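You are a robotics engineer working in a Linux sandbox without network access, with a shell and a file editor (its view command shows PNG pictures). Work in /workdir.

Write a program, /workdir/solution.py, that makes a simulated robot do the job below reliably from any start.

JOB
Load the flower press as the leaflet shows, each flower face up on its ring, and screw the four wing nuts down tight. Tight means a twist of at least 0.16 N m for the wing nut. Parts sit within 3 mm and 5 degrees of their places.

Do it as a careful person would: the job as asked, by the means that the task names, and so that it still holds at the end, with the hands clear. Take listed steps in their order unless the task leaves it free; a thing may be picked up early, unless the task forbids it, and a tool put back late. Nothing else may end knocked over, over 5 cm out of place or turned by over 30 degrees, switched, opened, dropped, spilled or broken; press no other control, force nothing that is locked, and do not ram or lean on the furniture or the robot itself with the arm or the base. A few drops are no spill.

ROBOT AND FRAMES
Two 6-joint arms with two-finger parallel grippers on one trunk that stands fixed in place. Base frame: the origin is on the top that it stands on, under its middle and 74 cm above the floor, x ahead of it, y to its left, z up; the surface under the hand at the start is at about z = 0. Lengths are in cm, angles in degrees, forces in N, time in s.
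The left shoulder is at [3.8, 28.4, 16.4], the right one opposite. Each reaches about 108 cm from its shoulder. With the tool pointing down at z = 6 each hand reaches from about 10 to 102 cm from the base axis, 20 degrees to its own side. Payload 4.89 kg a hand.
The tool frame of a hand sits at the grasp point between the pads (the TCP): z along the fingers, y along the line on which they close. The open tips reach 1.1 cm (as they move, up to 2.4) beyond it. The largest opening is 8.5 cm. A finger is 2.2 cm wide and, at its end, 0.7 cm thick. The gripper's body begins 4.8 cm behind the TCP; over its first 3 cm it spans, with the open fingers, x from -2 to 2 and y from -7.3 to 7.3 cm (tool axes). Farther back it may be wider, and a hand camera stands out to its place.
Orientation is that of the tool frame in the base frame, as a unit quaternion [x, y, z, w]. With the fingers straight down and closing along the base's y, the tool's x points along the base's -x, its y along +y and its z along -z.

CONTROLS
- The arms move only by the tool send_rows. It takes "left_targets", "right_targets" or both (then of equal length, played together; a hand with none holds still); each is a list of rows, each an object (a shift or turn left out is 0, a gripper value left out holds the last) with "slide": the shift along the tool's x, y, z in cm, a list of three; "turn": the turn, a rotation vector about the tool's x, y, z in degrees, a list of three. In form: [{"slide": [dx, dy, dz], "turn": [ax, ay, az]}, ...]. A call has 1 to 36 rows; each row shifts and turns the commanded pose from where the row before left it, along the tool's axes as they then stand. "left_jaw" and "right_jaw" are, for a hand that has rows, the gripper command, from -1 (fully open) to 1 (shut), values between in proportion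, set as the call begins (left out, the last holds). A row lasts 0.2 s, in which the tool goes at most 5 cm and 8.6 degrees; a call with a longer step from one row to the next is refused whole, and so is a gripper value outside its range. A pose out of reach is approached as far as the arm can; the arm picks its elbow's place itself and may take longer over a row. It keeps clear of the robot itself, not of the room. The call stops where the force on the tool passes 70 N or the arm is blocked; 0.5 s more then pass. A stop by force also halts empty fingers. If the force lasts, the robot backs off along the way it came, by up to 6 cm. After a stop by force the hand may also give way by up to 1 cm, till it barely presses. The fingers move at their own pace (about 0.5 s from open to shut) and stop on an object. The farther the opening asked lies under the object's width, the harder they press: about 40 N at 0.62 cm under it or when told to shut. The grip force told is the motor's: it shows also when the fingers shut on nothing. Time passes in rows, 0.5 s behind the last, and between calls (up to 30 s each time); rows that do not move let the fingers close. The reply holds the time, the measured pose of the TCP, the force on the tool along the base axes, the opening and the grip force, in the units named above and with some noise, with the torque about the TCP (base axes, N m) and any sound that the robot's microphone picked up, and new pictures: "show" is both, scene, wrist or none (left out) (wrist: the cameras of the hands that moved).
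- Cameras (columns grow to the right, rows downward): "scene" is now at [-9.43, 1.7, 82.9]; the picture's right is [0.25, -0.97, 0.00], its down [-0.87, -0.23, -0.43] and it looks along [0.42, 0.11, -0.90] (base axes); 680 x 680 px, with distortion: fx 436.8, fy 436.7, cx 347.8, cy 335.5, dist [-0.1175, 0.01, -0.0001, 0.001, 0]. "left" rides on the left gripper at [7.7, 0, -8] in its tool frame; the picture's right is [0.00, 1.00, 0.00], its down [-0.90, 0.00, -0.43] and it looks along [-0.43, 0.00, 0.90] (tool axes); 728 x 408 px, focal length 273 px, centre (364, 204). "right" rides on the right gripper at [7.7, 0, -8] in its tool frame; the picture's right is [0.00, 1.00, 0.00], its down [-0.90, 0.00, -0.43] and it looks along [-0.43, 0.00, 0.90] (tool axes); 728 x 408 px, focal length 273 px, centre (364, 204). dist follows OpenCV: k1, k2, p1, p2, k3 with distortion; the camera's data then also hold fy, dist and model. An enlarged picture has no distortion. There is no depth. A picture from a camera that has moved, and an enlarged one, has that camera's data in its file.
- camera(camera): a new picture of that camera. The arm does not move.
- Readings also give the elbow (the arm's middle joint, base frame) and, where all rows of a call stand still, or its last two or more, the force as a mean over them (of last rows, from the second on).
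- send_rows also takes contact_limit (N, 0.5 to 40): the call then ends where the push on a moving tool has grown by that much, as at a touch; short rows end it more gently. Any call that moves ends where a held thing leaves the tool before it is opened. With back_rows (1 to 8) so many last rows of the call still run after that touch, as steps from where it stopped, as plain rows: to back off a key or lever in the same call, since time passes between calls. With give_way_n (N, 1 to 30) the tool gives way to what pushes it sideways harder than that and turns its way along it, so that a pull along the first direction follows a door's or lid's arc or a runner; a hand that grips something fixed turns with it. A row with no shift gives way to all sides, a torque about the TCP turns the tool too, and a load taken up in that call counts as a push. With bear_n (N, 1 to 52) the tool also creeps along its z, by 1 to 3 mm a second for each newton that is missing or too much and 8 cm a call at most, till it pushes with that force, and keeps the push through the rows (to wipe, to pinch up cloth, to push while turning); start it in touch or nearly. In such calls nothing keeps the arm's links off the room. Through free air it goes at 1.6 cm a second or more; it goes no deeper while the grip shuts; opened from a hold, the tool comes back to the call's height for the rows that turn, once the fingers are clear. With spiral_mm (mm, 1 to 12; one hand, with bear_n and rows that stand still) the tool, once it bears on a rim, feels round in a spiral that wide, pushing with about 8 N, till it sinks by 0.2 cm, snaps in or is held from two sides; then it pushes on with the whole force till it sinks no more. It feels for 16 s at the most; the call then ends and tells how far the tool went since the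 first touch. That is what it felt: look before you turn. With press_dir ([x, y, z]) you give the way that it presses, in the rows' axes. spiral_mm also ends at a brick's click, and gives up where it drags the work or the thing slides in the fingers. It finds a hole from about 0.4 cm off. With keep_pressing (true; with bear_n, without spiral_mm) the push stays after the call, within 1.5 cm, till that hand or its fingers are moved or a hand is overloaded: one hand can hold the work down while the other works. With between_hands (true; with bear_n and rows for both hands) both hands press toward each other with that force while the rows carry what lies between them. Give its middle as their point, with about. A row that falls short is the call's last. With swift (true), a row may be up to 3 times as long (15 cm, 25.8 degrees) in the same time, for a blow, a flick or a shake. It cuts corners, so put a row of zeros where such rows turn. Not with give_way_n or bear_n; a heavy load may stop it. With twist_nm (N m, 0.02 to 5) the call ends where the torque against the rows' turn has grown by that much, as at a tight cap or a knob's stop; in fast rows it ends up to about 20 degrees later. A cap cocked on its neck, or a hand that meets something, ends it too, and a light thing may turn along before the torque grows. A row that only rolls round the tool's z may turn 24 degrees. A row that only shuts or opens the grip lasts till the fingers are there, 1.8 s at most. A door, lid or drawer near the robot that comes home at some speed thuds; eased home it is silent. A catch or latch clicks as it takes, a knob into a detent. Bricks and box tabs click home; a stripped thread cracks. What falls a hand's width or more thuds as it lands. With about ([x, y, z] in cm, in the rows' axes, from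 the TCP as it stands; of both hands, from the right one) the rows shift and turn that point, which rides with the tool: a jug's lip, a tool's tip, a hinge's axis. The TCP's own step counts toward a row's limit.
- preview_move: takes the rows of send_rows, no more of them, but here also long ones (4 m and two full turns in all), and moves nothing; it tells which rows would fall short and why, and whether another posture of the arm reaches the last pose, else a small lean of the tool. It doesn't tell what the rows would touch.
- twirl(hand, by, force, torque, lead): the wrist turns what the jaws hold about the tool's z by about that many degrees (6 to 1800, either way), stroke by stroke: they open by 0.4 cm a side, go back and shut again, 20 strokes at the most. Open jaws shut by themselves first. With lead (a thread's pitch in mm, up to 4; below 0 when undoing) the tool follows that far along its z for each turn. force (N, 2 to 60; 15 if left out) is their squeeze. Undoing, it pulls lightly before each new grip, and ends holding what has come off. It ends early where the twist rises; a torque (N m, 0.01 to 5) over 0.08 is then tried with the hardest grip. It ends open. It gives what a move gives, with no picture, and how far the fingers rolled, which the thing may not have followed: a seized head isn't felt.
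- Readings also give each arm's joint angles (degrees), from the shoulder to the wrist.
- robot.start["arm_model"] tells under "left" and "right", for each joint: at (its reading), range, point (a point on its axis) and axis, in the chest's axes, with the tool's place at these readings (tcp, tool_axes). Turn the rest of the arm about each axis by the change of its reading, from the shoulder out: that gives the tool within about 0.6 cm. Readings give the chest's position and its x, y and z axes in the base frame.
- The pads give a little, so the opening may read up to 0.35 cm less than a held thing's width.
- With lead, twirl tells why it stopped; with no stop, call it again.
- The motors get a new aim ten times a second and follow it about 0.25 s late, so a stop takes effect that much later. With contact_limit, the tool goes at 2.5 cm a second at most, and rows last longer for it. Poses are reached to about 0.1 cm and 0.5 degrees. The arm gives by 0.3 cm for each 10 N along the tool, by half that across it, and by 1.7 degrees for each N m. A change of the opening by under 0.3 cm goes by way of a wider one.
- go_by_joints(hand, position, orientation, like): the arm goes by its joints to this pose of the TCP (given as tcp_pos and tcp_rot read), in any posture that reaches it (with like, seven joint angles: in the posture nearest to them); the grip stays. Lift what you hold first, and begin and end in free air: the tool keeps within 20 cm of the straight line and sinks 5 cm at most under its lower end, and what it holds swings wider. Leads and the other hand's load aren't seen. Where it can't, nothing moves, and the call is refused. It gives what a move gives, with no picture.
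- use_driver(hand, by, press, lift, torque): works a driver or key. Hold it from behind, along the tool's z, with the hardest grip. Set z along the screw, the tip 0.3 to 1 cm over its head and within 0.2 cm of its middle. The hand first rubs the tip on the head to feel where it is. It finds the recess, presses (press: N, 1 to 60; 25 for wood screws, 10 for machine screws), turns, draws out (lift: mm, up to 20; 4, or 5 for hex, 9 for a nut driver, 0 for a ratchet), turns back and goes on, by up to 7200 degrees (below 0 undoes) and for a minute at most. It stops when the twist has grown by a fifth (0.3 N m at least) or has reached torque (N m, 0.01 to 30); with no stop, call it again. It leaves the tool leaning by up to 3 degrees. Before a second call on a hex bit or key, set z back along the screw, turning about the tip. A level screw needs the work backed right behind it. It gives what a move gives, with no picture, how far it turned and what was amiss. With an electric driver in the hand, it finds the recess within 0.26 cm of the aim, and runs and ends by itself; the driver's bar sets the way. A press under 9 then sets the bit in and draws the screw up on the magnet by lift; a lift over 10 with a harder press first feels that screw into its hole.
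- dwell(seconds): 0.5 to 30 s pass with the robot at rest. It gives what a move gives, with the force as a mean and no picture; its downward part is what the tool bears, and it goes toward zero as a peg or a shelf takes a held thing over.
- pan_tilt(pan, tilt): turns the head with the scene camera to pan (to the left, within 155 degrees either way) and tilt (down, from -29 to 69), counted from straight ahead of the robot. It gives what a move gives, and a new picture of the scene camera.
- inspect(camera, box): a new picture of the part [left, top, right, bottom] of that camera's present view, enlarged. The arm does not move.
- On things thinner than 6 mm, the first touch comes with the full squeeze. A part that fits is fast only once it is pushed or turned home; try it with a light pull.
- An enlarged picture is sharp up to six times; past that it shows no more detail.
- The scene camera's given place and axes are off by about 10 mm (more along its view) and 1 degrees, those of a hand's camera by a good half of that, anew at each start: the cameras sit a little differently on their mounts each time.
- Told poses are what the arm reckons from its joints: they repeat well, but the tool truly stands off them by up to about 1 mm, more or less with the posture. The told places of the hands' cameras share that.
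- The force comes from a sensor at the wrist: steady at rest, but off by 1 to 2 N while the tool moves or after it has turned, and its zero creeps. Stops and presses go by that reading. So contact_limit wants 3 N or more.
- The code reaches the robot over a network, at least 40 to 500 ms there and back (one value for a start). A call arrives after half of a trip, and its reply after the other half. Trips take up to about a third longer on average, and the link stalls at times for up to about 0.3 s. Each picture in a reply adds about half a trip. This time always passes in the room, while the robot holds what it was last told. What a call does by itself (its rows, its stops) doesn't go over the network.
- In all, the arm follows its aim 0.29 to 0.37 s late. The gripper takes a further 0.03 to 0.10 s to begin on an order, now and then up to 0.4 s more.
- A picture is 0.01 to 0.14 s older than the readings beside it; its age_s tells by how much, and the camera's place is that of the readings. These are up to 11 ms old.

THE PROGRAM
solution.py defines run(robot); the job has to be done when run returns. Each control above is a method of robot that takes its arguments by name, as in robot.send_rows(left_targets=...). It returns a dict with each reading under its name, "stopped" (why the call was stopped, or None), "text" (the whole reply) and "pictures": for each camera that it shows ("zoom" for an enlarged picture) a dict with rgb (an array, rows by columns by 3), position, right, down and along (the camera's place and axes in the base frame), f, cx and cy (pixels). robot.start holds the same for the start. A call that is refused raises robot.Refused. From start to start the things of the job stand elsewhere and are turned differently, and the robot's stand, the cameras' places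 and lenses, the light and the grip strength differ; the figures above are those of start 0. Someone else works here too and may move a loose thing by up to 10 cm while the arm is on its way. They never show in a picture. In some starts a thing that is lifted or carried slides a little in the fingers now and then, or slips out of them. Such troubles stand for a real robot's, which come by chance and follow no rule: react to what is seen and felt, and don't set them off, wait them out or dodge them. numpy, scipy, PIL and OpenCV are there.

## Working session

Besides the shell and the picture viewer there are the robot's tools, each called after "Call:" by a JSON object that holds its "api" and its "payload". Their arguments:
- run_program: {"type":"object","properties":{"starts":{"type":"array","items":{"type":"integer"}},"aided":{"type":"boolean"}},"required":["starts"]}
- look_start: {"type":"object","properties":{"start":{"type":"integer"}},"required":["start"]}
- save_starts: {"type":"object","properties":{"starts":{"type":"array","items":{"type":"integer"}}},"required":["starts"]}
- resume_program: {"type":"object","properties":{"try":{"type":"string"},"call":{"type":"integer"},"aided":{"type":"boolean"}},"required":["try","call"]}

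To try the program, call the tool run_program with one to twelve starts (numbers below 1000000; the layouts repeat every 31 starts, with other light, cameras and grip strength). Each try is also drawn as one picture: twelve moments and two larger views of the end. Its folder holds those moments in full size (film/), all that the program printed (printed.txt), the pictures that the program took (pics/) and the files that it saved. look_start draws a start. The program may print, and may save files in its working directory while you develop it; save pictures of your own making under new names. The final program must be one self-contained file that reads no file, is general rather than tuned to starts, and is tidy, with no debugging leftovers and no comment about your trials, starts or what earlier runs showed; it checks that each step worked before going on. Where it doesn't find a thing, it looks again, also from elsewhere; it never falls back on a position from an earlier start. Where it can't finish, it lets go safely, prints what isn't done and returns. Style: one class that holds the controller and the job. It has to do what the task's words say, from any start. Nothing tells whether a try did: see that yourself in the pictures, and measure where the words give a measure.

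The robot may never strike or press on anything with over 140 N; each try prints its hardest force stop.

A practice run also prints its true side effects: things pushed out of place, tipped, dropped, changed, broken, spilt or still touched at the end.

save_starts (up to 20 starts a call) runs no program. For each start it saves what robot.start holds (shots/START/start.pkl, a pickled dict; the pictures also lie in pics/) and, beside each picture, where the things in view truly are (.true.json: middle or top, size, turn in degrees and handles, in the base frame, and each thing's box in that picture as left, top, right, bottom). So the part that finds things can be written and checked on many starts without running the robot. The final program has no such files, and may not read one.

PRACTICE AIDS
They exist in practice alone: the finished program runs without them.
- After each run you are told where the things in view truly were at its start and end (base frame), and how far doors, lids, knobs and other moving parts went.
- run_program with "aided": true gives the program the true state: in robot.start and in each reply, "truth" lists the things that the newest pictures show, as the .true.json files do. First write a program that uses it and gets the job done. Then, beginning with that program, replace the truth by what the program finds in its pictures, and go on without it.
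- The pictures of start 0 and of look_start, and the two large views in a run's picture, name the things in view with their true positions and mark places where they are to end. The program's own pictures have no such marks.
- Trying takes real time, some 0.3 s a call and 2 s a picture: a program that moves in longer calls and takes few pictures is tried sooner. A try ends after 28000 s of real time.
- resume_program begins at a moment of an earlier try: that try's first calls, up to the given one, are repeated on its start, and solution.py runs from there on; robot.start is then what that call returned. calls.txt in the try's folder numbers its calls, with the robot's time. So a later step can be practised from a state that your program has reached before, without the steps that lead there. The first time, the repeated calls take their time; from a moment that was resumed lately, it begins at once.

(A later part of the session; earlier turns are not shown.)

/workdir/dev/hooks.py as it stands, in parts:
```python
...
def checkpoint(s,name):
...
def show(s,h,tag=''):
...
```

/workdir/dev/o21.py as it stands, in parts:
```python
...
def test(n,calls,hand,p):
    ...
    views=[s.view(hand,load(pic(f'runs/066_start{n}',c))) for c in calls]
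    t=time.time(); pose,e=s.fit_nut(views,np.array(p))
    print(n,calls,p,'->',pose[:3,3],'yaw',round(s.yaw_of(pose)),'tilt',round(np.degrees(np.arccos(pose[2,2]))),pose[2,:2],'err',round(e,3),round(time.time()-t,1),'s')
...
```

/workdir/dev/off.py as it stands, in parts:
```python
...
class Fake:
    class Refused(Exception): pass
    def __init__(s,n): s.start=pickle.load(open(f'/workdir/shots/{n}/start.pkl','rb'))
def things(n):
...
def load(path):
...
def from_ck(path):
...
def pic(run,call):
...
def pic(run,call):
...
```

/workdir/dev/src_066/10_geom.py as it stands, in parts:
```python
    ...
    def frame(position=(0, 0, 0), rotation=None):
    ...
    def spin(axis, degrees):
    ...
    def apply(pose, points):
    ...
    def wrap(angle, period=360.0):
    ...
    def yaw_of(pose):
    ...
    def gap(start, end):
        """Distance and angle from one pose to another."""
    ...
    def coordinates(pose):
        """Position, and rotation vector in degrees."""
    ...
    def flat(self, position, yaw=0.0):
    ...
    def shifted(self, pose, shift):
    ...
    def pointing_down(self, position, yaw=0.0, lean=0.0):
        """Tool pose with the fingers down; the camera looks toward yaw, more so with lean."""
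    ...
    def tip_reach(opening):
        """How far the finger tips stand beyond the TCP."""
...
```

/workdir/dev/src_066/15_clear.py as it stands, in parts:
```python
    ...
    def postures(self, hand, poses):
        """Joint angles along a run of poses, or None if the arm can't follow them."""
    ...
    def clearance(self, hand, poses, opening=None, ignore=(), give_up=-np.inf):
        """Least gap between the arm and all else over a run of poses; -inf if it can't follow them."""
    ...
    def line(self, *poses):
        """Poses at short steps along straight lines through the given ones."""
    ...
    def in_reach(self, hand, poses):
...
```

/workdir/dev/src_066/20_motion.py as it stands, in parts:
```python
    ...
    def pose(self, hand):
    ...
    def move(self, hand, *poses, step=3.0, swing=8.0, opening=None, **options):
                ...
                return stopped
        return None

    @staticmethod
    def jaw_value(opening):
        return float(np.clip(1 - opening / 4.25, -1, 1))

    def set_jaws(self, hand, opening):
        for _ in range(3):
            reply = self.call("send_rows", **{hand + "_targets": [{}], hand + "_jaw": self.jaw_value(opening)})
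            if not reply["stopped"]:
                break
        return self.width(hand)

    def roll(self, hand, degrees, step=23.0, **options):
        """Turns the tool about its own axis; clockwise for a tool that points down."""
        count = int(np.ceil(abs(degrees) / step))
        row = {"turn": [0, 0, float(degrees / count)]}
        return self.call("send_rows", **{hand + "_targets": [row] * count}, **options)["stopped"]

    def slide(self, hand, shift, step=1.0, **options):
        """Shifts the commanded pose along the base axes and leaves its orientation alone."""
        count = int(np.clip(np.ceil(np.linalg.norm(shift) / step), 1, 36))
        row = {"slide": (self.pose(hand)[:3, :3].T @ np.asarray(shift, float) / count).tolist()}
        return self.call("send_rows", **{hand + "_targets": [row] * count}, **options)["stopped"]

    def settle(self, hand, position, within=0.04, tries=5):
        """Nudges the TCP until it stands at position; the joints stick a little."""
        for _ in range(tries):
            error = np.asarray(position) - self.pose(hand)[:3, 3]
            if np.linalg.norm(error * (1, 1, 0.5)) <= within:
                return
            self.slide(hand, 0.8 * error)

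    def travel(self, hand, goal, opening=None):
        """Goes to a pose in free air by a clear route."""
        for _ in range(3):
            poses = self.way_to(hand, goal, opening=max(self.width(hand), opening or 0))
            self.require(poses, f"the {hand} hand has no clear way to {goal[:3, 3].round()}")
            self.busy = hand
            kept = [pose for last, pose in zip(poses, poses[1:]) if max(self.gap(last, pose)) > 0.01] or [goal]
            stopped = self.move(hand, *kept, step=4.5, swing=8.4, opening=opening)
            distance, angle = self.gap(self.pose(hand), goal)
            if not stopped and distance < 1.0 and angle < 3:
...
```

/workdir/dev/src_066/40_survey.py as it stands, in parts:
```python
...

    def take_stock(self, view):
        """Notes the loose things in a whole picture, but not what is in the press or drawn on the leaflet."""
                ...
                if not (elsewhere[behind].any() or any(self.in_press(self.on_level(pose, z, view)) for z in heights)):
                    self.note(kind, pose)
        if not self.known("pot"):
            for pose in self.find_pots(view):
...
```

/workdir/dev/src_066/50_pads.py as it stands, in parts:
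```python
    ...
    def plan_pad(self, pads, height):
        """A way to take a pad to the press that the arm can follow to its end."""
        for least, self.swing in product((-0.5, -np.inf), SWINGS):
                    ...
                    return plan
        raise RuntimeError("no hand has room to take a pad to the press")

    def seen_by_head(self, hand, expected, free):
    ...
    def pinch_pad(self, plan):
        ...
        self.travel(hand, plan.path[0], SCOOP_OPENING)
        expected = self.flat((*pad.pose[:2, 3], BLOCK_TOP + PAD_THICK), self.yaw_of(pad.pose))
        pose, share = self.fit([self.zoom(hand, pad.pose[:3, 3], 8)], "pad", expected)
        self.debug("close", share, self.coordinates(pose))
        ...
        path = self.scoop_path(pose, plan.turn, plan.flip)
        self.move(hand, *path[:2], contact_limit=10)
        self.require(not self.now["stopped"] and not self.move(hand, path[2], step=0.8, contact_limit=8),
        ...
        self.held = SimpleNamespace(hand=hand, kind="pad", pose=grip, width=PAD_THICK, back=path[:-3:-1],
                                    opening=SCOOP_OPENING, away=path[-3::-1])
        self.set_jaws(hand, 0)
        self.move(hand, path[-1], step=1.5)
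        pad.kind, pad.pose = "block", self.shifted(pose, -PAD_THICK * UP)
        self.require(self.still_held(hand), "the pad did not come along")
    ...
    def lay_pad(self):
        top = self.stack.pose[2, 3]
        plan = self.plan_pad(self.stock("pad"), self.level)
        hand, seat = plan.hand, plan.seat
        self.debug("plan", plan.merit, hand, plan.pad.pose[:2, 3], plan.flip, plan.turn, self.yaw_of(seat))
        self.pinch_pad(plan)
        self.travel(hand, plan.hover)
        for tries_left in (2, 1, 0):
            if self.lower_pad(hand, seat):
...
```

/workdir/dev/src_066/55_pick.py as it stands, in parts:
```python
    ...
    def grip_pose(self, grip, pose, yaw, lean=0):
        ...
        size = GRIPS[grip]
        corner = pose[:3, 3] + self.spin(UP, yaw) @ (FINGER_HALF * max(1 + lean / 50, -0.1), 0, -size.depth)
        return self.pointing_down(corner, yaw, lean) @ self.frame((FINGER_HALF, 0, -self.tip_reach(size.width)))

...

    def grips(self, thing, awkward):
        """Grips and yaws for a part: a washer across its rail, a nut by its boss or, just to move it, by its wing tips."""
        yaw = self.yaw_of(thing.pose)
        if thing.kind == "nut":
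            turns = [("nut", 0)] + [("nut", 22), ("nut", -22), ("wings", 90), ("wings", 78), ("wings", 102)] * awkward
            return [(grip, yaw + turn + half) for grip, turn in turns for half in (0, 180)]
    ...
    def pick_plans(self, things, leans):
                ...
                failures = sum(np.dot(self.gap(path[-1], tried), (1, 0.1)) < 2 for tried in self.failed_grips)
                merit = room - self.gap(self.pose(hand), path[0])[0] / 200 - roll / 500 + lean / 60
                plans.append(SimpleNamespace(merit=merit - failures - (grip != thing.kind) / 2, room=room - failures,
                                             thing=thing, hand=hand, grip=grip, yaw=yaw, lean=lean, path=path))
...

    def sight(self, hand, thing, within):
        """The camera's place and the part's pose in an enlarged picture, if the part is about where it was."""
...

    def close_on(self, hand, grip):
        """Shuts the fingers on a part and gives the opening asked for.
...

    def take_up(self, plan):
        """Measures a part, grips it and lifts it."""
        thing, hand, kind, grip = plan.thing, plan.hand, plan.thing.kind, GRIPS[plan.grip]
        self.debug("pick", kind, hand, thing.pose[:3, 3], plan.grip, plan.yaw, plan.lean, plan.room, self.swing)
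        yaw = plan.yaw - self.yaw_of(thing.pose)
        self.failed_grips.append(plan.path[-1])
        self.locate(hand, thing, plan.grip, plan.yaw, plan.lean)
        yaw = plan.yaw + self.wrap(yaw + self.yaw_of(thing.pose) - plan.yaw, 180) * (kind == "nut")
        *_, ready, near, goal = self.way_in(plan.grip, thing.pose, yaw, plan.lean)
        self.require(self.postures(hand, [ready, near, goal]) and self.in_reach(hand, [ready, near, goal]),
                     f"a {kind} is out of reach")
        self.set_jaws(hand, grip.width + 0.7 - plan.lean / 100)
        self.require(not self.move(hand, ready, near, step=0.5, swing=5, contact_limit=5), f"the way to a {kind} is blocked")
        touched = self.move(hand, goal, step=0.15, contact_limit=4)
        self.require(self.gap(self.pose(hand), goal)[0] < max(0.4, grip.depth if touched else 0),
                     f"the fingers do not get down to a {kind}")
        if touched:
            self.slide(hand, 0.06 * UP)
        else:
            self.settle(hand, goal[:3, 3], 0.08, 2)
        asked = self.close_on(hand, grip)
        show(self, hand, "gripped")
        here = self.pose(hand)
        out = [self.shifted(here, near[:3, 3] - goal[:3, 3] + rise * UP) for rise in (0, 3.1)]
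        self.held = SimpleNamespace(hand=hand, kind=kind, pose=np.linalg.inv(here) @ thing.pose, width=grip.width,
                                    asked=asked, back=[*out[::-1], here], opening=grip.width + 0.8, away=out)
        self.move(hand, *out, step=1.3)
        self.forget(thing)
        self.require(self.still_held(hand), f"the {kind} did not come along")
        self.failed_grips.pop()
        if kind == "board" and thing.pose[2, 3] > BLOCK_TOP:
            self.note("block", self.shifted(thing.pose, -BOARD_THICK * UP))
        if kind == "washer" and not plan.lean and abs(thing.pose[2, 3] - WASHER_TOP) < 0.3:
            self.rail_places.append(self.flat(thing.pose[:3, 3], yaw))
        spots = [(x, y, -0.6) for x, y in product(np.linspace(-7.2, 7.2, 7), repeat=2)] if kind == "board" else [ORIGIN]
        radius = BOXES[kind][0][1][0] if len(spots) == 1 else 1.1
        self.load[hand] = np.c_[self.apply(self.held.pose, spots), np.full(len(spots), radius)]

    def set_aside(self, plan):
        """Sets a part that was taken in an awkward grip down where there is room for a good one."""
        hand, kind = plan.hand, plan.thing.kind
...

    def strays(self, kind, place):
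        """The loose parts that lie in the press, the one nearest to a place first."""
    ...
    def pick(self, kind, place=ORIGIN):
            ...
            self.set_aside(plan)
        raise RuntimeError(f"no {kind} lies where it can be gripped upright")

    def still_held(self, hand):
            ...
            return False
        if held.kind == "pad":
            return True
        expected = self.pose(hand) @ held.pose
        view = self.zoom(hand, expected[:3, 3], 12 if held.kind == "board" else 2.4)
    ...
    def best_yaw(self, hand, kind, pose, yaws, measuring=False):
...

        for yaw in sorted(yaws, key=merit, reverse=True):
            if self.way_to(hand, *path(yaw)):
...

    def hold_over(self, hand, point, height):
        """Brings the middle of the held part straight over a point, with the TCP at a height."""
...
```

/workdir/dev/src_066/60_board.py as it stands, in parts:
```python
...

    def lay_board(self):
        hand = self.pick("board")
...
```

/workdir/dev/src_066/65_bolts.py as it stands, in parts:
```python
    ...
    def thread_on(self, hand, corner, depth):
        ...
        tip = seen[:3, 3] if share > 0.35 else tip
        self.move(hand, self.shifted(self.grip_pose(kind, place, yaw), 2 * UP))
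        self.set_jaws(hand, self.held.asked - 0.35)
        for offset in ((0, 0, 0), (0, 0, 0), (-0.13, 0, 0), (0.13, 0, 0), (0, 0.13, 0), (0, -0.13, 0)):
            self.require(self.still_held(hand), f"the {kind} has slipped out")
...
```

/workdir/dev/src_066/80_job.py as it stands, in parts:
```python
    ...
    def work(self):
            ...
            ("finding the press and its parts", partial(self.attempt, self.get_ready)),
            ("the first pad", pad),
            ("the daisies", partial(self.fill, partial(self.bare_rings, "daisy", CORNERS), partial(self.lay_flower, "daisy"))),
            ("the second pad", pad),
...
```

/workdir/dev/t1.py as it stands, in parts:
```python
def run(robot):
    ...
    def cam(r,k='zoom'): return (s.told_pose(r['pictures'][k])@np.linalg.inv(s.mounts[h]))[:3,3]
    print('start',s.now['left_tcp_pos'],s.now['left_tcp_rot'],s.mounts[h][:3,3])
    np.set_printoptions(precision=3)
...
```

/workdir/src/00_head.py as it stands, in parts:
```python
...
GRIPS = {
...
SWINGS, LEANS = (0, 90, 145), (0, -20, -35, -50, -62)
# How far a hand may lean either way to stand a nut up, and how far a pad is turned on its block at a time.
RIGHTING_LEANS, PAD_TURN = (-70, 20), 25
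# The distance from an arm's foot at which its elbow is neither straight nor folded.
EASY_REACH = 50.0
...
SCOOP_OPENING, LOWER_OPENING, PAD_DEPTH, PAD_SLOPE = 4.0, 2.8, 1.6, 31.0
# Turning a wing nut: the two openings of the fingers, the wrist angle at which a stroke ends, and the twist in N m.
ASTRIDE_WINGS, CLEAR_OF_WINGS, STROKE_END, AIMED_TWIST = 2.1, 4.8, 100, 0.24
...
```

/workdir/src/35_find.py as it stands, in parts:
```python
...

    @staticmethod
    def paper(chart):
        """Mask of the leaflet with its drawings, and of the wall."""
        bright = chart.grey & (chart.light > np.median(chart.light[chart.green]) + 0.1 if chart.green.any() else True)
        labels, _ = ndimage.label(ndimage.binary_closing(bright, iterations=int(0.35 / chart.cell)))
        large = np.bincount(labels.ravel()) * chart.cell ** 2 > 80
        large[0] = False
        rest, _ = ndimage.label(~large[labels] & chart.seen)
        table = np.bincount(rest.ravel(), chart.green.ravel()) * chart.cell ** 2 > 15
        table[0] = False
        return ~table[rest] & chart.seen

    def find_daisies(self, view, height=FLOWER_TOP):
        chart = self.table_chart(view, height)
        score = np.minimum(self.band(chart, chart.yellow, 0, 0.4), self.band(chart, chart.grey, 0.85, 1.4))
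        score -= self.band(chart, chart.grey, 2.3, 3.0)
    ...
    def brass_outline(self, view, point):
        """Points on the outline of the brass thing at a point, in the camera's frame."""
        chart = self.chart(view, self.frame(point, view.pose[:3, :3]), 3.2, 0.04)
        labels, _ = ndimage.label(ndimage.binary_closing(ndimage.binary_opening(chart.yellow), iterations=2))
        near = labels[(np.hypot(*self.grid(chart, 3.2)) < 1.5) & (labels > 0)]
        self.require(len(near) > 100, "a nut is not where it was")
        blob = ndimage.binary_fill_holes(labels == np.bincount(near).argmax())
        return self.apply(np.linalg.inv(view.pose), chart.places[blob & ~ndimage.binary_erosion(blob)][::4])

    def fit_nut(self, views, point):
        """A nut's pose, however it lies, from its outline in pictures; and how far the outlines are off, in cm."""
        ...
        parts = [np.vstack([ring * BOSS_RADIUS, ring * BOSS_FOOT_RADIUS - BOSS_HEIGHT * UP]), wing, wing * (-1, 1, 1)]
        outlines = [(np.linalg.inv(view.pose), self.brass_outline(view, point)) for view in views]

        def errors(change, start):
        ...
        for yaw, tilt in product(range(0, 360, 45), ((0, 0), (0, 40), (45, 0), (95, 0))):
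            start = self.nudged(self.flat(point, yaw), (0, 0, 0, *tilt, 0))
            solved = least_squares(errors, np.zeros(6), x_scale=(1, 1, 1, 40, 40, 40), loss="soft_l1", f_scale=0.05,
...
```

```bash
cd /workdir; cat > dev/o22.py <<'P'
exec(open('dev/bench.py').read())
import glob
rows=[[],[],[]]
for n,c,hand,p in ((23,635,'right',(19.27,-3.56,3.44)),(23,638,'right',(19.27,-3.56,3.44)),(25,580,'right',(23.2,-24.58,1.71)),(21,535,'left',(25.05,-28.8,1.2)),(19,552,'right',(44.2,-31,.7)),(19,569,'left',(44.2,-31,.7)),(16,616,'right',(31.11,-5.72,3.55)),(17,555,'right',(55.0,-28.82,0.98))):
    s=from_ck(glob.glob(f'runs/066_start{n}/ck_s8*')[0])
    v=s.view(hand,load(pic(f'runs/066_start{n}',c)))
    ch=s.chart(v,s.frame(p,v.pose[:3,:3]),3.2,0.04)
    l,r,b=s.colours(ch.rgb)
    rows[0].append(ch.rgb.clip(0,255).astype(np.uint8))
    rows[1].append(np.dstack([ch.yellow*255,ch.brass*255,ch.brass*0]).astype(np.uint8))
    y=(b+0.9*r)
    rows[2].append(np.dstack([(y<-0.5)*255,(y<-0.65)*255,(y<-0.35)*100]).astype(np.uint8))
    print(n,c,'nut',np.percentile(b[ch.brass],[10,50,90]),np.percentile(r[ch.brass],[10,50,90]),'bg',np.median(b),np.median(r))
Image.fromarray(np.vstack([np.hstack(r) for r in rows])).save('/tmp/m.png')
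P
python3 dev/o22.py
```

```text
23 635 nut [-1.65 -1.05 -0.85] [0.21 0.23 0.46] bg -0.23614025 0.23761845
23 638 nut [-1.73 -1.12 -0.89] [0.26 0.35 0.67] bg -0.24447727 0.2503476
25 580 nut [-2.03 -1.11 -0.92] [0.26 0.42 0.5 ] bg -0.39317846 0.2528658
21 535 nut [-1.67 -1.12 -0.84] [0.16 0.3  0.45] bg -0.17212296 -0.16938782
19 552 nut [-1.03 -0.96 -0.87] [0.04 0.11 0.26] bg -0.15730333 -0.19477654
19 569 nut [-1.08 -1.03 -0.91] [0.17 0.21 0.25] bg -0.15503836 -0.22034979
16 616 nut [-1.77 -1.12 -0.92] [0.26 0.3  0.64] bg -0.2711382 0.25552177
17 555 nut [-1.22 -1.03 -0.86] [0.02 0.24 0.27] bg -0.15895462 -0.21337128
```

View /tmp/m.png

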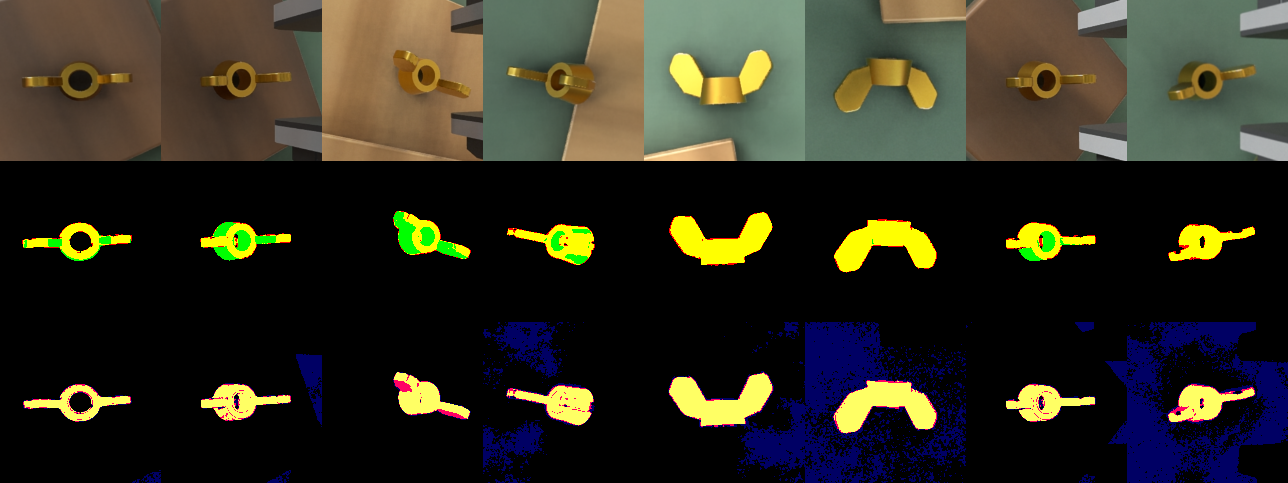

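```bash
cd /workdir; cat > dev/ed.py <<'P'
def sub(f,a,b,n=1):
    t=open('/workdir/src/'+f).read(); assert t.count(a)>=1,(f,a); assert n==0 or t.count(a)==n,(f,a,t.count(a)); open('/workdir/src/'+f,'w').write(t.replace(a,b))
def swap(f,start,end,new):
    t=open('/workdir/src/'+f).read(); a=t.index(start); b=t.index(end,a); open('/workdir/src/'+f,'w').write(t[:a]+new+t[b:])
P
python3 - <<'P'
exec(open('dev/ed.py').read())
sub('35_find.py','ndimage.binary_closing(ndimage.binary_opening(chart.yellow), iterations=2)','ndimage.binary_opening(chart.yellow | chart.brass)')
sub('35_find.py','chart.places[blob & ~ndimage.binary_erosion(blob)][::4]','chart.places[ndimage.binary_dilation(blob) & ~blob][::4]')
f='55_pick.py'
sub(f,'''        corner = pose[:3, 3] + self.spin(UP, yaw) @ (FINGER_HALF * max(1 + lean / 50, -0.1), 0, -size.depth)
''','''        middle = pose[:3, 3] + size.bearing * pose[:3, 2] * (1, 1, 0)
        corner = middle + self.spin(UP, yaw) @ (FINGER_HALF * max(1 + lean / 50, -0.1), 0, -size.depth)
''')
sub(f,'''    def grips(self, thing, awkward):
        """Grips and yaws for a part: a washer across its rail, a nut by its boss or, just to move it, by its wing tips."""
        yaw = self.yaw_of(thing.pose)
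        if thing.kind == "nut":
''','''    @staticmethod
    def fallen(pose):
        return pose[2, 2] < np.cos(np.radians(15))

    def grips(self, thing, awkward):
        """Grips and yaws for a part: a washer across its rail, a nut by its boss or, just to move it, by its wing tips.

        The fingers close on a fallen nut along the line that it has tipped about.
        """
        yaw = self.yaw_of(thing.pose)
        if self.fallen(thing.pose):
            grip, turn = ("wings", 90) if abs(thing.pose[2, 1]) > abs(thing.pose[2, 0]) else ("nut", 0)
            return [(grip, yaw + turn + half) for half in (0, 180)]
        if thing.kind == "nut":
''')
sub(f,'''                merit = room - self.gap(self.pose(hand), path[0])[0] / 200 - roll / 500 + lean / 60
''','''                tipped_ahead = thing.pose[:3, 2] @ self.spin(UP, yaw)[:, 0]
                merit = room - self.gap(self.pose(hand), path[0])[0] / 200 - roll / 500 + lean / 60 - tipped_ahead
''')
swap(f,'    def sight(self','    def close_on','''    def sight(self, view, thing, within):
        """A part's pose in an enlarged picture and how well it fits; no pose, if it is not about where it was."""
        grip, best = GRIPS[thing.kind], (None, 0 if thing.kind == "nut" else 0.45)
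        for height in (thing.pose[2, 3], *np.add(grip.rests, grip.face)):
            expected = self.on_level(thing.pose, height, view)
            for pose in self.finders[thing.kind](view, height) or [expected]:
                if self.gap(pose, expected)[0] < within + 1:
                    pose, share = self.refine(view, thing.kind, pose)
                    self.debug("sight", thing.kind, share, pose[:3, 3], self.yaw_of(pose))
                    best = max(best, (pose, share), key=lambda fit: fit[1])
            if best[1] > 0.7:
                break
        return best

    def locate(self, hand, thing, grip, yaw, lean=0):
        """Measures a part from two sides and ends above it; a part that isn't there is forgotten."""
        views, sights, pose = [], [], thing.pose
        for index, within in enumerate((2.0, 1.5)):
            self.travel(hand, self.way_in(grip, pose, yaw, lean)[index], GRIPS[grip].width + 1.2)
            views.append(self.zoom(hand, pose[:3, 3], 12 if thing.kind == "board" else 3.2 + within))
            pose, share = self.sight(views[-1], thing, within)
            if pose is None or (share < 0.7 and thing.kind == "nut" and self.brass_outline(views[-1], pose[:3, 3]) is None):
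                self.forget(thing)
                raise RuntimeError(f"a {thing.kind} is not where it was")
            sights.append((pose[:3, 3], share))
            thing.pose = pose = self.flat(pose[:3, 3], self.yaw_of(thing.pose if index else pose))
        thing.measured = True
        points, shares = zip(*sights)
        first, second = (view.pose[:3, 3] for view in views)
        along, across = points[0] - first, points[1] - second
        lengths = np.linalg.lstsq(np.c_[along, -across], second - first, rcond=None)[0]
        point = first + lengths[0] * along
        miss = np.linalg.norm(point - second - lengths[1] * across)
        if thing.kind == "nut" and min(shares) < 0.7:
            pose, miss = self.fit_nut(views, points)
            self.debug("nut outline", pose[:3, 3], self.yaw_of(pose), pose[2, :3], miss)
            self.require(miss < 0.12, "a nut moved while it was measured")
            thing.pose = pose if self.fallen(pose) else self.flat(pose[:3, 3], self.yaw_of(pose))
            return
        self.debug("locate", thing.kind, point, "miss", miss)
        self.require(miss < 0.25 and abs(point[2] - thing.pose[2, 3]) < 1.2, f"a {thing.kind} moved while it was measured")
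        thing.pose = self.flat(point, self.yaw_of(thing.pose))

''')
sub('35_find.py','''        """Points on the outline of the brass thing at a point, in the camera's frame."""''','''        """Points on the outline of the brass thing at a point, in the camera's frame; None if there is none."""''')
sub('35_find.py','''        self.require(len(near) > 100, "a nut is not where it was")
''','''        if len(near) < 300:
            return None
''')
sub('35_find.py','def fit_nut(self, views, point):','def fit_nut(self, views, points):')
sub('35_find.py','''self.brass_outline(view, point)) for view in views]
''','''self.brass_outline(view, point)) for view, point in zip(views, points)]
        self.require(all(outline is not None for _, outline in outlines), "a nut does not show clearly")
''')
sub('35_find.py','self.flat(point, yaw), (0, 0, 0, *tilt, 0)','self.flat(points[0], yaw), (0, 0, 0, *tilt, 0)')

swap(f,'    def take_up(self','    def strays(self','''    def take_up(self, plan):
        """Measures a part, grips it and lifts it; False if it turns out to need another grip."""
        thing, hand, kind, grip = plan.thing, plan.hand, plan.thing.kind, GRIPS[plan.grip]
        self.debug("pick", kind, hand, thing.pose[:3, 3], plan.grip, plan.yaw, plan.lean, plan.room, self.swing)
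        before = thing.pose
        self.failed_grips.append(plan.path[-1])
        self.locate(hand, thing, plan.grip, plan.yaw, plan.lean)
        if before[:3, 2] @ thing.pose[:3, 2] < np.cos(np.radians(15)):
            self.failed_grips.pop()
            return False
        yaw = plan.yaw + self.wrap(self.yaw_of(thing.pose) - self.yaw_of(before), 180) * (kind == "nut")
        *_, ready, near, goal = self.way_in(plan.grip, thing.pose, yaw, plan.lean)
        self.require(self.postures(hand, [ready, near, goal]) and self.in_reach(hand, [ready, near, goal]),
                     f"a {kind} is out of reach")
        self.set_jaws(hand, grip.width + 0.7 - plan.lean / 100)
        self.require(not self.move(hand, ready, near, step=0.5, swing=5, contact_limit=5), f"the way to a {kind} is blocked")
        touched = self.move(hand, goal, step=0.15, contact_limit=4)
        self.require(self.gap(self.pose(hand), goal)[0] < max(0.4, grip.depth if touched else 0),
                     f"the fingers do not get down to a {kind}")
        if touched:
            self.slide(hand, 0.06 * UP)
        else:
            self.settle(hand, goal[:3, 3], 0.08, 2)
        asked = self.close_on(hand, grip)
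        show(self, hand, "gripped")
        here = self.pose(hand)
        out = [self.shifted(here, pose[:3, 3] - goal[:3, 3]) for pose in (near, ready)]
        self.held = SimpleNamespace(hand=hand, kind=kind, pose=np.linalg.inv(here) @ thing.pose, width=grip.width,
                                    asked=asked, back=[*out[::-1], here], opening=grip.width + 0.8, away=out,
                                    watched=not self.fallen(thing.pose))
        if self.move(hand, *out, step=0.5 if self.by_the_tips() else 1.3):
            self.move(hand, out[-1], step=1.3)
        self.forget(thing)
        if kind == "board" and thing.pose[2, 3] > BLOCK_TOP:
            self.note("block", self.shifted(thing.pose, -BOARD_THICK * UP))
        self.require(self.still_held(hand), f"the {kind} did not come along")
        self.failed_grips.pop()
        if kind == "washer" and not plan.lean and abs(thing.pose[2, 3] - WASHER_TOP) < 0.3:
            self.rail_places.append(self.flat(thing.pose[:3, 3], yaw))
        spots = [(x, y, -0.6) for x, y in product(np.linspace(-7.2, 7.2, 7), repeat=2)] if kind == "board" else [ORIGIN]
        radius = BOXES[kind][0][1][0] if len(spots) == 1 else 1.1
        self.load[hand] = np.c_[self.apply(self.held.pose, spots), np.full(len(spots), radius)]
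        return True

    def by_the_tips(self):
        """Whether a washer is held by the very ends of the fingers, as one is that lay flat; it needs an easy hand."""
        held = self.held
        return held is not None and held.kind == "washer" and held.pose[2, 3] > self.tip_reach(held.width) - 0.35

    def spare_places(self, kind):
        """Where the face of a part may come to lie for a while, with the yaw of the hand."""
        if kind == "washer":
            return [place @ self.flat(ORIGIN, half) for place in self.rail_places for half in (0, 180)]
        shifts = (-2, 0, 2) if kind == "board" else (0,)
        return [block.pose @ self.flat((x, y, GRIPS[kind].face), turn) for block in self.known("block")
                for x, y in product(shifts, repeat=2) for turn in range(0, 360, 15 if kind == "board" else 45)]

    def set_aside(self):
        """Sets the held part down, as upright as the hand can lean it, where there is room round it."""
        hand, kind = self.held.hand, self.held.kind
        lean = np.clip(np.degrees(np.arctan2(-self.held.pose[0, 2], -self.held.pose[2, 2])), *RIGHTING_LEANS)
        goals = [self.pointing_down(place[:3, 3], self.yaw_of(place), lean) @ self.frame(-self.held.pose[:3, 3])
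                 for place in self.spare_places(kind)]
        if kind == "board":
            goals = [goal for goal in goals if not self.overhangs_press(goal @ self.held.pose, 1.0)]
        rooms = [min(self.clearance(hand, [self.shifted(goal, 2 * UP)]), 1.0,
                     self.clearance(hand, [goal], None, ("table", *self.known("block"))) + 0.6)
                 - np.dot(self.gap(self.pose(hand), goal), (0.005, 0.002)) for goal in goals]
        roomy = [goals[index] for index in np.argsort(rooms)[::-1] if rooms[index] > -1]
        goal = self.first_with_way(hand, lambda: roomy, lambda goal: [self.shifted(goal, 4 * UP), goal])
        self.require(goal is not None, f"there is no place to set a {kind} down")
        self.debug("set aside", kind, goal[:3, 3], lean)
        self.travel(hand, self.shifted(goal, 4 * UP))
        self.require(self.still_held(hand), f"the {kind} has slipped out")
        self.require(not self.move(hand, self.shifted(goal, 0.9 * UP), step=0.5, contact_limit=6),
                     f"the way down for a {kind} is blocked")
        self.move(hand, goal, step=0.12, contact_limit=4)
        pose = self.pose(hand) @ self.held.pose
        self.note(kind, self.flat(pose[:3, 3], self.yaw_of(pose)))
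        self.release(hand, self.held.opening)
        self.slide(hand, 5 * UP, step=1.5)

    def first_with_way(self, hand, choices, path):
        """The first of choices() whose path a hand can follow, with the other arm swung out as far as that needs."""
        for self.swing in SWINGS[SWINGS.index(self.swing):]:
            self.take_over(hand)
            for choice in choices()[:12]:
                if self.way_to(hand, *path(choice)):
                    return choice
        return None

''')
swap(f,'        for _ in range(3):\n            plan = self.plan_pick','        raise RuntimeError(f"no {kind} lies','''        for _ in range(6):
            plan = self.plan_pick(self.strays(kind, place)[:1] or self.stock(kind))
            if self.take_up(plan):
                if not plan.lean and plan.grip == kind and not self.fallen(plan.thing.pose):
                    return plan.hand
                self.set_aside()
''')
sub(f,'''        if held.kind == "pad":
            return True
''','''        if not held.watched:
            return True
''')
swap(f,'        for yaw in sorted(yaws, key=merit','    def hold_over','''        yaw = self.first_with_way(hand, lambda: sorted(yaws, key=merit, reverse=True), path)
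        if yaw is None and self.held:
            self.failed_grips.append(self.held.back[-1])
        self.require(yaw is not None, f"the {hand} hand has no room at the place for a {kind}")
        return yaw

''')
sub('50_pads.py','opening=SCOOP_OPENING, away=path[-3::-1])','opening=SCOOP_OPENING, away=path[-3::-1], watched=False)')
sub('20_motion.py','''            stopped = self.move(hand, *kept, step=4.5, swing=8.4, opening=opening)
''','''            easy = self.by_the_tips() and self.held.hand == hand
            stopped = self.move(hand, *kept, step=1.5 if easy else 4.5, swing=4 if easy else 8.4, opening=opening)
''')
sub('65_bolts.py','''        self.move(hand, self.shifted(self.grip_pose(kind, place, yaw), 2 * UP))
        self.set_jaws(hand, self.held.asked - 0.35)
''','''        self.move(hand, self.shifted(self.grip_pose(kind, place, yaw), 2 * UP), step=1.0 if self.by_the_tips() else 3.0)
        if not self.by_the_tips():
            self.set_jaws(hand, self.held.asked - 0.35)
''')
# ---- board
sub('60_board.py','''    def lay_board(self):''','''    def overhangs_press(self, board, margin):
        """Whether the top board, at a pose, comes within a margin of the place of the pads."""
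        x, y, _ = np.abs(self.apply(np.linalg.inv(self.bolts.pose) @ board, self.square(BOARD_HALF, None, 0).points)).T
        return ((np.maximum(x, y) < PAD_HALF + margin) & (x + y < PAD_HALF + PAD_SIDE_HALF + 1.4 * margin)).any()

    def clear_press(self):
        """Moves the top board back on its block if it lies in the way of the pads."""
        for board in self.known("board"):
            if self.overhangs_press(board.pose, 0.5) and self.take_up(self.plan_pick([board])):
                self.set_aside()

    def lay_board(self):''')
sub('80_job.py','''            ("the first pad", pad),
''','''            ("making room in the press", partial(self.attempt, self.clear_press)),
            ("the first pad", pad),
''')
# ---- things on blocks
sub('40_survey.py','''                    self.note(kind, pose)
        if not self.known("pot"):''','''                    self.note(kind, pose if kind in ("pad", "board") else self.over_block(kind, pose, view))
        if not self.known("pot"):''')
sub('40_survey.py','''    def take_stock(self, view):''','''    def over_block(self, kind, pose, view):
        """A small part's pose from one picture, raised to a block's top if it is seen on one."""
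        raised = self.on_level(pose, BLOCK_TOP + GRIPS[kind].face, view)
        on_it = [np.abs(self.apply(np.linalg.inv(block.pose), raised[:3, 3])[:2]).max() < BLOCK_HALF
                 for block in self.known("block")]
        return raised if any(on_it) else pose

    def take_stock(self, view):''')
# ---- pads
f='50_pads.py'
sub(f,'''        """A way to take a pad to the press that the arm can follow to its end."""''','''        """A way to take a pad to the press that the arm can follow to its end, or None."""''')
sub(f,'''        raise RuntimeError("no hand has room to take a pad to the press")
''','''        return None

    def measure_pad(self, hand, pad):
        """Corrects the pose of a pad on its block; a pad that isn't there is forgotten."""
        expected = self.flat((*pad.pose[:2, 3], BLOCK_TOP + PAD_THICK), self.yaw_of(pad.pose))
        pad.pose, share = self.fit([self.zoom(hand, pad.pose[:3, 3], 8)], "pad", expected)
        self.debug("close", share, self.coordinates(pad.pose))
        if share < 0.5:
            self.forget(pad)
            raise RuntimeError("a pad is not where it was")

    def turning_path(self, pad, yaw, turn):
        """Tool poses that set the tips of the open fingers on a pad and turn it."""
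        touching = self.pointing_down((*pad.pose[:2, 3], BLOCK_TOP + PAD_THICK + self.tip_reach(WIDE_OPENING)), yaw)
        return [self.shifted(touching, 10 * UP), touching, self.nudged(touching, (0, 0, 0, 0, 0, -turn))]

    def turn_pad(self, pads):
        """Turns a pad on its block, so that a hand can get at one of its sides."""
        self.swing = SWINGS[-1]
        for pad, turn in product(pads, (PAD_TURN, -PAD_TURN)):
            lying, pad.pose = pad.pose, pad.pose @ self.flat(ORIGIN, turn)
            helps, pad.pose = self.pad_plans([pad], self.level), lying
            for hand, yaw in product(self.arms, range(0, 360, 45)) if helps else ():
                path = self.turning_path(pad, yaw, turn)
                if self.clearance(hand, self.line(*path), WIDE_OPENING, (pad, "parked")) < 0.5:
                    continue
                self.take_over(hand)
                if self.way_to(hand, *path, opening=WIDE_OPENING):
                    self.travel(hand, path[0], WIDE_OPENING)
                    self.measure_pad(hand, pad)
                    self.move(hand, self.shifted(self.turning_path(pad, yaw, turn)[1], 0.3 * UP), step=0.5, contact_limit=5)
                    self.call("send_rows", **{hand + "_targets": [{}] * 8}, bear_n=TURN_PRESS)
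                    show(self, hand, "pressing")
                    self.roll(hand, -turn, 2.0, bear_n=TURN_PRESS)
                    show(self, hand, "turned")
                    self.slide(hand, 14 * UP, step=2)
                    self.forget(pad)
                    self.take_stock(self.look(hand))
                    return
        raise RuntimeError("no hand has room to take a pad to the press")
''')
swap(f,'        expected = self.flat((*pad.pose[:2, 3], BLOCK_TOP + PAD_THICK), self.yaw_of(pad.pose))\n        pose, share','        self.move(hand, *path[:2], contact_limit=10)','''        self.measure_pad(hand, pad)
        path = self.scoop_path(pad.pose, plan.turn, plan.flip)
''')
sub(f,'"block", self.shifted(pose, -PAD_THICK * UP)','"block", self.shifted(pad.pose, -PAD_THICK * UP)')
sub(f,'''        plan = self.plan_pad(self.stock("pad"), self.level)
''','''        plan = self.plan_pad(self.stock("pad"), self.level)
        if plan is None:
            self.turn_pad(self.known("pad"))
            plan = self.plan_pad(self.stock("pad"), self.level)
        self.require(plan, "no hand has room to take a pad to the press")
''')
sub('00_head.py','''# How far a hand may lean either way to stand a nut up, and how far a pad is turned on its block at a time.
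RIGHTING_LEANS, PAD_TURN = (-70, 20), 25
''','''# How far a hand may lean either way to stand a nut up.
RIGHTING_LEANS = (-70, 20)
''')
sub('00_head.py','''# Turning a wing nut:''','''# Turning a pad on its block: the opening of the fingers, the force in N on their tips, and the turn in degrees.
WIDE_OPENING, TURN_PRESS, PAD_TURN = 8.0, 4, 25
# Turning a wing nut:''')
P
sed -i 's/s.fit_nut(views,np.array(p))/s.fit_nut(views,[np.array(p)]*2)/' dev/o21.py; python3 dev/o21.py | cut -c1-140 | awk 'NR<5 || NR%3==0'
```

```text
19 (537, 552) (44.3, -30.7, 1.0) -> [ 44.17 -31.09   0.83] yaw 11 tilt 97 [0.15 0.98] err 0.023 0.6 s
19 (552, 586) (44.3, -30.7, 1.0) -> [ 44.16 -31.08   0.74] yaw 10 tilt 96 [0.11 0.99] err 0.026 0.5 s
21 (535, 552) (25.04, -28.8, 1.0) -> [ 25.06 -28.95   1.5 ] yaw -92 tilt 47 [-0.73 -0.05] err 0.021 0.5 s
21 (567, 582) (25.04, -28.8, 1.0) -> [ 25.06 -28.94   1.58] yaw -92 tilt 44 [-0.7  -0.06] err 0.019 0.5 s
16 (521, 524) (47.49, -33.49, 1.03) -> [ 47.5  -33.37   0.92] yaw 73 tilt 7 [-0.12 -0.06] err 0.035 0.5 s
16 (613, 616) (31.11, -5.72, 3.55) -> [31.1  -5.71  3.56] yaw -141 tilt 1 [-0.01  0.02] err 0.03 0.6 s
17 (552, 555) (55.0, -28.82, 0.98) -> [ 54.95 -28.82   1.  ] yaw 37 tilt 1 [0.02 0.01] err 0.039 0.5 s
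23 (543, 546) (25.91, -8.97, 0.97) -> [25.88 -8.94  1.1 ] yaw 126 tilt 2 [ 0.02 -0.03] err 0.03 0.5 s
23 (635, 638) (19.27, -3.56, 3.44) -> [19.23 -3.59  3.56] yaw 17 tilt 2 [0.03 0.01] err 0.03 0.5 s
24 (594, 597) (8.83, -20.82, 0.99) -> [  8.82 -20.83   1.01] yaw 117 tilt 2 [-0.04  0.03] err 0.029 0.5 s
25 (510, 513) (40.18, -36.99, 0.96) -> [ 40.15 -36.99   0.99] yaw 142 tilt 2 [-0.04 -0.  ] err 0.028 0.5 s
```

```bash
cd /workdir; python3 - <<'P'
exec(open('dev/ed.py').read())
swap('55_pick.py','''        points, shares = zip(*sights)
''','''        self.debug("locate"''','''        points, shares = zip(*sights)
        if thing.kind == "nut" and min(shares) < 0.7:
            pose, miss = self.fit_nut(views, points)
            self.debug("nut outline", pose[:3, 3], self.yaw_of(pose), pose[2, :3], miss)
            if self.fallen(pose) or min(shares) < 0.45:
                self.require(miss < 0.1, "a nut moved while it was measured")
                thing.pose = pose if self.fallen(pose) else self.flat(pose[:3, 3], self.yaw_of(pose))
                return
        first, second = (view.pose[:3, 3] for view in views)
        along, across = points[0] - first, points[1] - second
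        lengths = np.linalg.lstsq(np.c_[along, -across], second - first, rcond=None)[0]
        point = first + lengths[0] * along
        miss = np.linalg.norm(point - second - lengths[1] * across)
''')
import pickle
K={tuple(pickle.load(open(f'shots/{n}/start.pkl','rb'))['left_tcp_pos']):n for n in range(26)}
open('dev/which.py','w').write(f'STARTS={K!r}\ndef which(robot): return min(STARTS.items(),key=lambda k:np.linalg.norm(np.subtract(k[0],robot.start["left_tcp_pos"])))[1]\n')
P
cat > dev/e80.py <<'P'
def flat_washers(s):
    spots=[(24,-8),(33,-8),(45,-8),(40,-14)]
    s.level=4.0
    for k in range(12):
      try:
        gentle,lift=((2.3,0),(4.5,0),(1.2,0))[k%3]
        GRIPS['washer']=GRIPS['washer']._replace(gentle=gentle)
        ws=sorted(s.stock('washer'),key=lambda w:(w.pose[2,3]>1.5,-w.pose[0,3]))
        plan=s.plan_pick(ws[:1]); hand=plan.hand; z=plan.thing.pose[2,3]
        s.take_up(plan); line=f"gentle {gentle} z {z:.1f} {s.now[hand+'_finger_force']}N w {s.width(hand)} at {s.held.pose[:3,3]} tips {s.by_the_tips()}"
        if z<1.5:
            for goal in (s.pointing_down((*s.bolts.pose[:2,3],19),40),s.pointing_down((36,19,12),40)):
                s.travel(hand,goal); line+=f" -> {s.now[hand+'_finger_force']}N {s.still_held(hand)}"
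        print(line)
        if k==0:
            free=max(((x,y) for x in range(20,46,2) for y in range(-36,0,2) if abs(y+23)>8),key=lambda p:s.clearance(hand,[s.pointing_down((*p,3),0)],3,('table',)))
        goal=s.pointing_down((*free,0.5+s.held.pose[2,3]+(0.6 if z>1.5 else 0)),0)
        s.travel(hand,s.shifted(goal,4*UP)); s.move(hand,goal,step=0.5,contact_limit=4)
        s.release(hand,3.2); s.note('washer',s.flat((*free,0.2))); s.slide(hand,5*UP,step=2)
      except (RuntimeError,IndexError) as e:
        print('ERR',k,e); s.recover()
def run(robot):
    n=which(robot); s=FlowerPress(robot); s.attempt(s.get_ready); checkpoint(s,'s1')
    if n==18:
        s.attempt(s.clear_press); s.attempt(s.lay_pad); print('pad laid'); s.level=4.9; s.stack.pose=s.shifted(s.stack.pose,2.4*UP)
        s.take_up(s.plan_pick(s.stock('board'))); print('board taken again'); s.let_go()
    elif n==20:
        s.forget(*[p for p in s.known('pad') if p.pose[0,3]>18]); s.attempt(s.lay_pad); print('pad laid')
    elif n in (19,21,23):
        if n==23: s.forget(*[t for t in s.known('nut') if t.pose[1,3]>-30]); s.note('block',s.shifted(s.known('board')[0].pose,0*UP))
        s.forget(*s.known('block')); s.attempt(s.lay_pad); s.attempt(s.lay_board); checkpoint(s,'s2')
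        if n==23: s.attempt(s.lay_nut,(-1,1))
        else:
            s.forget(*[t for t in s.known('nut') if s.gap(t.pose,s.flat({19:(44.1,-31.1,1),21:(25.1,-29,1)}[n]))[0]>3]); s.attempt(s.lay_nut,(1,1))
        print('nut laid')
    else: flat_washers(s)
P
cat dev/which.py dev/e80.py > /tmp/e.py; dev/mk.sh /tmp/e.py; grep -h -A3 "checkpoint s9" runs/066_start16/log.txt | head -3; sed -n '/checkpoint s9/,$p' runs/066_start1[67]/log.txt | grep "sight nut" | cut -c1-40 | head -20 | paste -sd' '
```

```text
[716s #642] checkpoint s9
[717s #646] brass 0.579
[717s #646] brass 0.522
[719s #651] sight nut 0.91 [36.67 19.25  [721s #654] sight nut 0.959 [36.71 19.28 [905s #810] sight nut 0.961 [24.31  6.8  [907s #813] sight nut 0.969 [24.34  6.9  [1072s #945] sight nut 0.877 [36.69  6.8 [1074s #948] sight nut 1.032 [36.69  6.9 [1254s #1093] sight nut 0.913 [24.31 19. [1256s #1096] sight nut 1.0 [24.35 19.14 [596s #486] sight nut 0.96 [ 47.38 -11.7 [598s #489] sight nut 0.995 [ 47.4  -11. [633s #519] sight nut 0.989 [ 20.64 -18. [635s #522] sight nut 1.046 [ 20.65 -18. [670s #552] sight nut 1.007 [ 55.   -28. [672s #555] sight nut 1.001 [ 54.97 -28. [707s #585] sight nut 1.001 [ 53.78 -23. [709s #588] sight nut 0.992 [ 53.78 -23. [744s #623] sight nut 0.9 [36.65 19.25   [746s #626] sight nut 0.968 [36.71 19.28 [951s #784] sight nut 0.872 [24.23  6.85 [953s #787] sight nut 1.027 [24.25  6.88
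```

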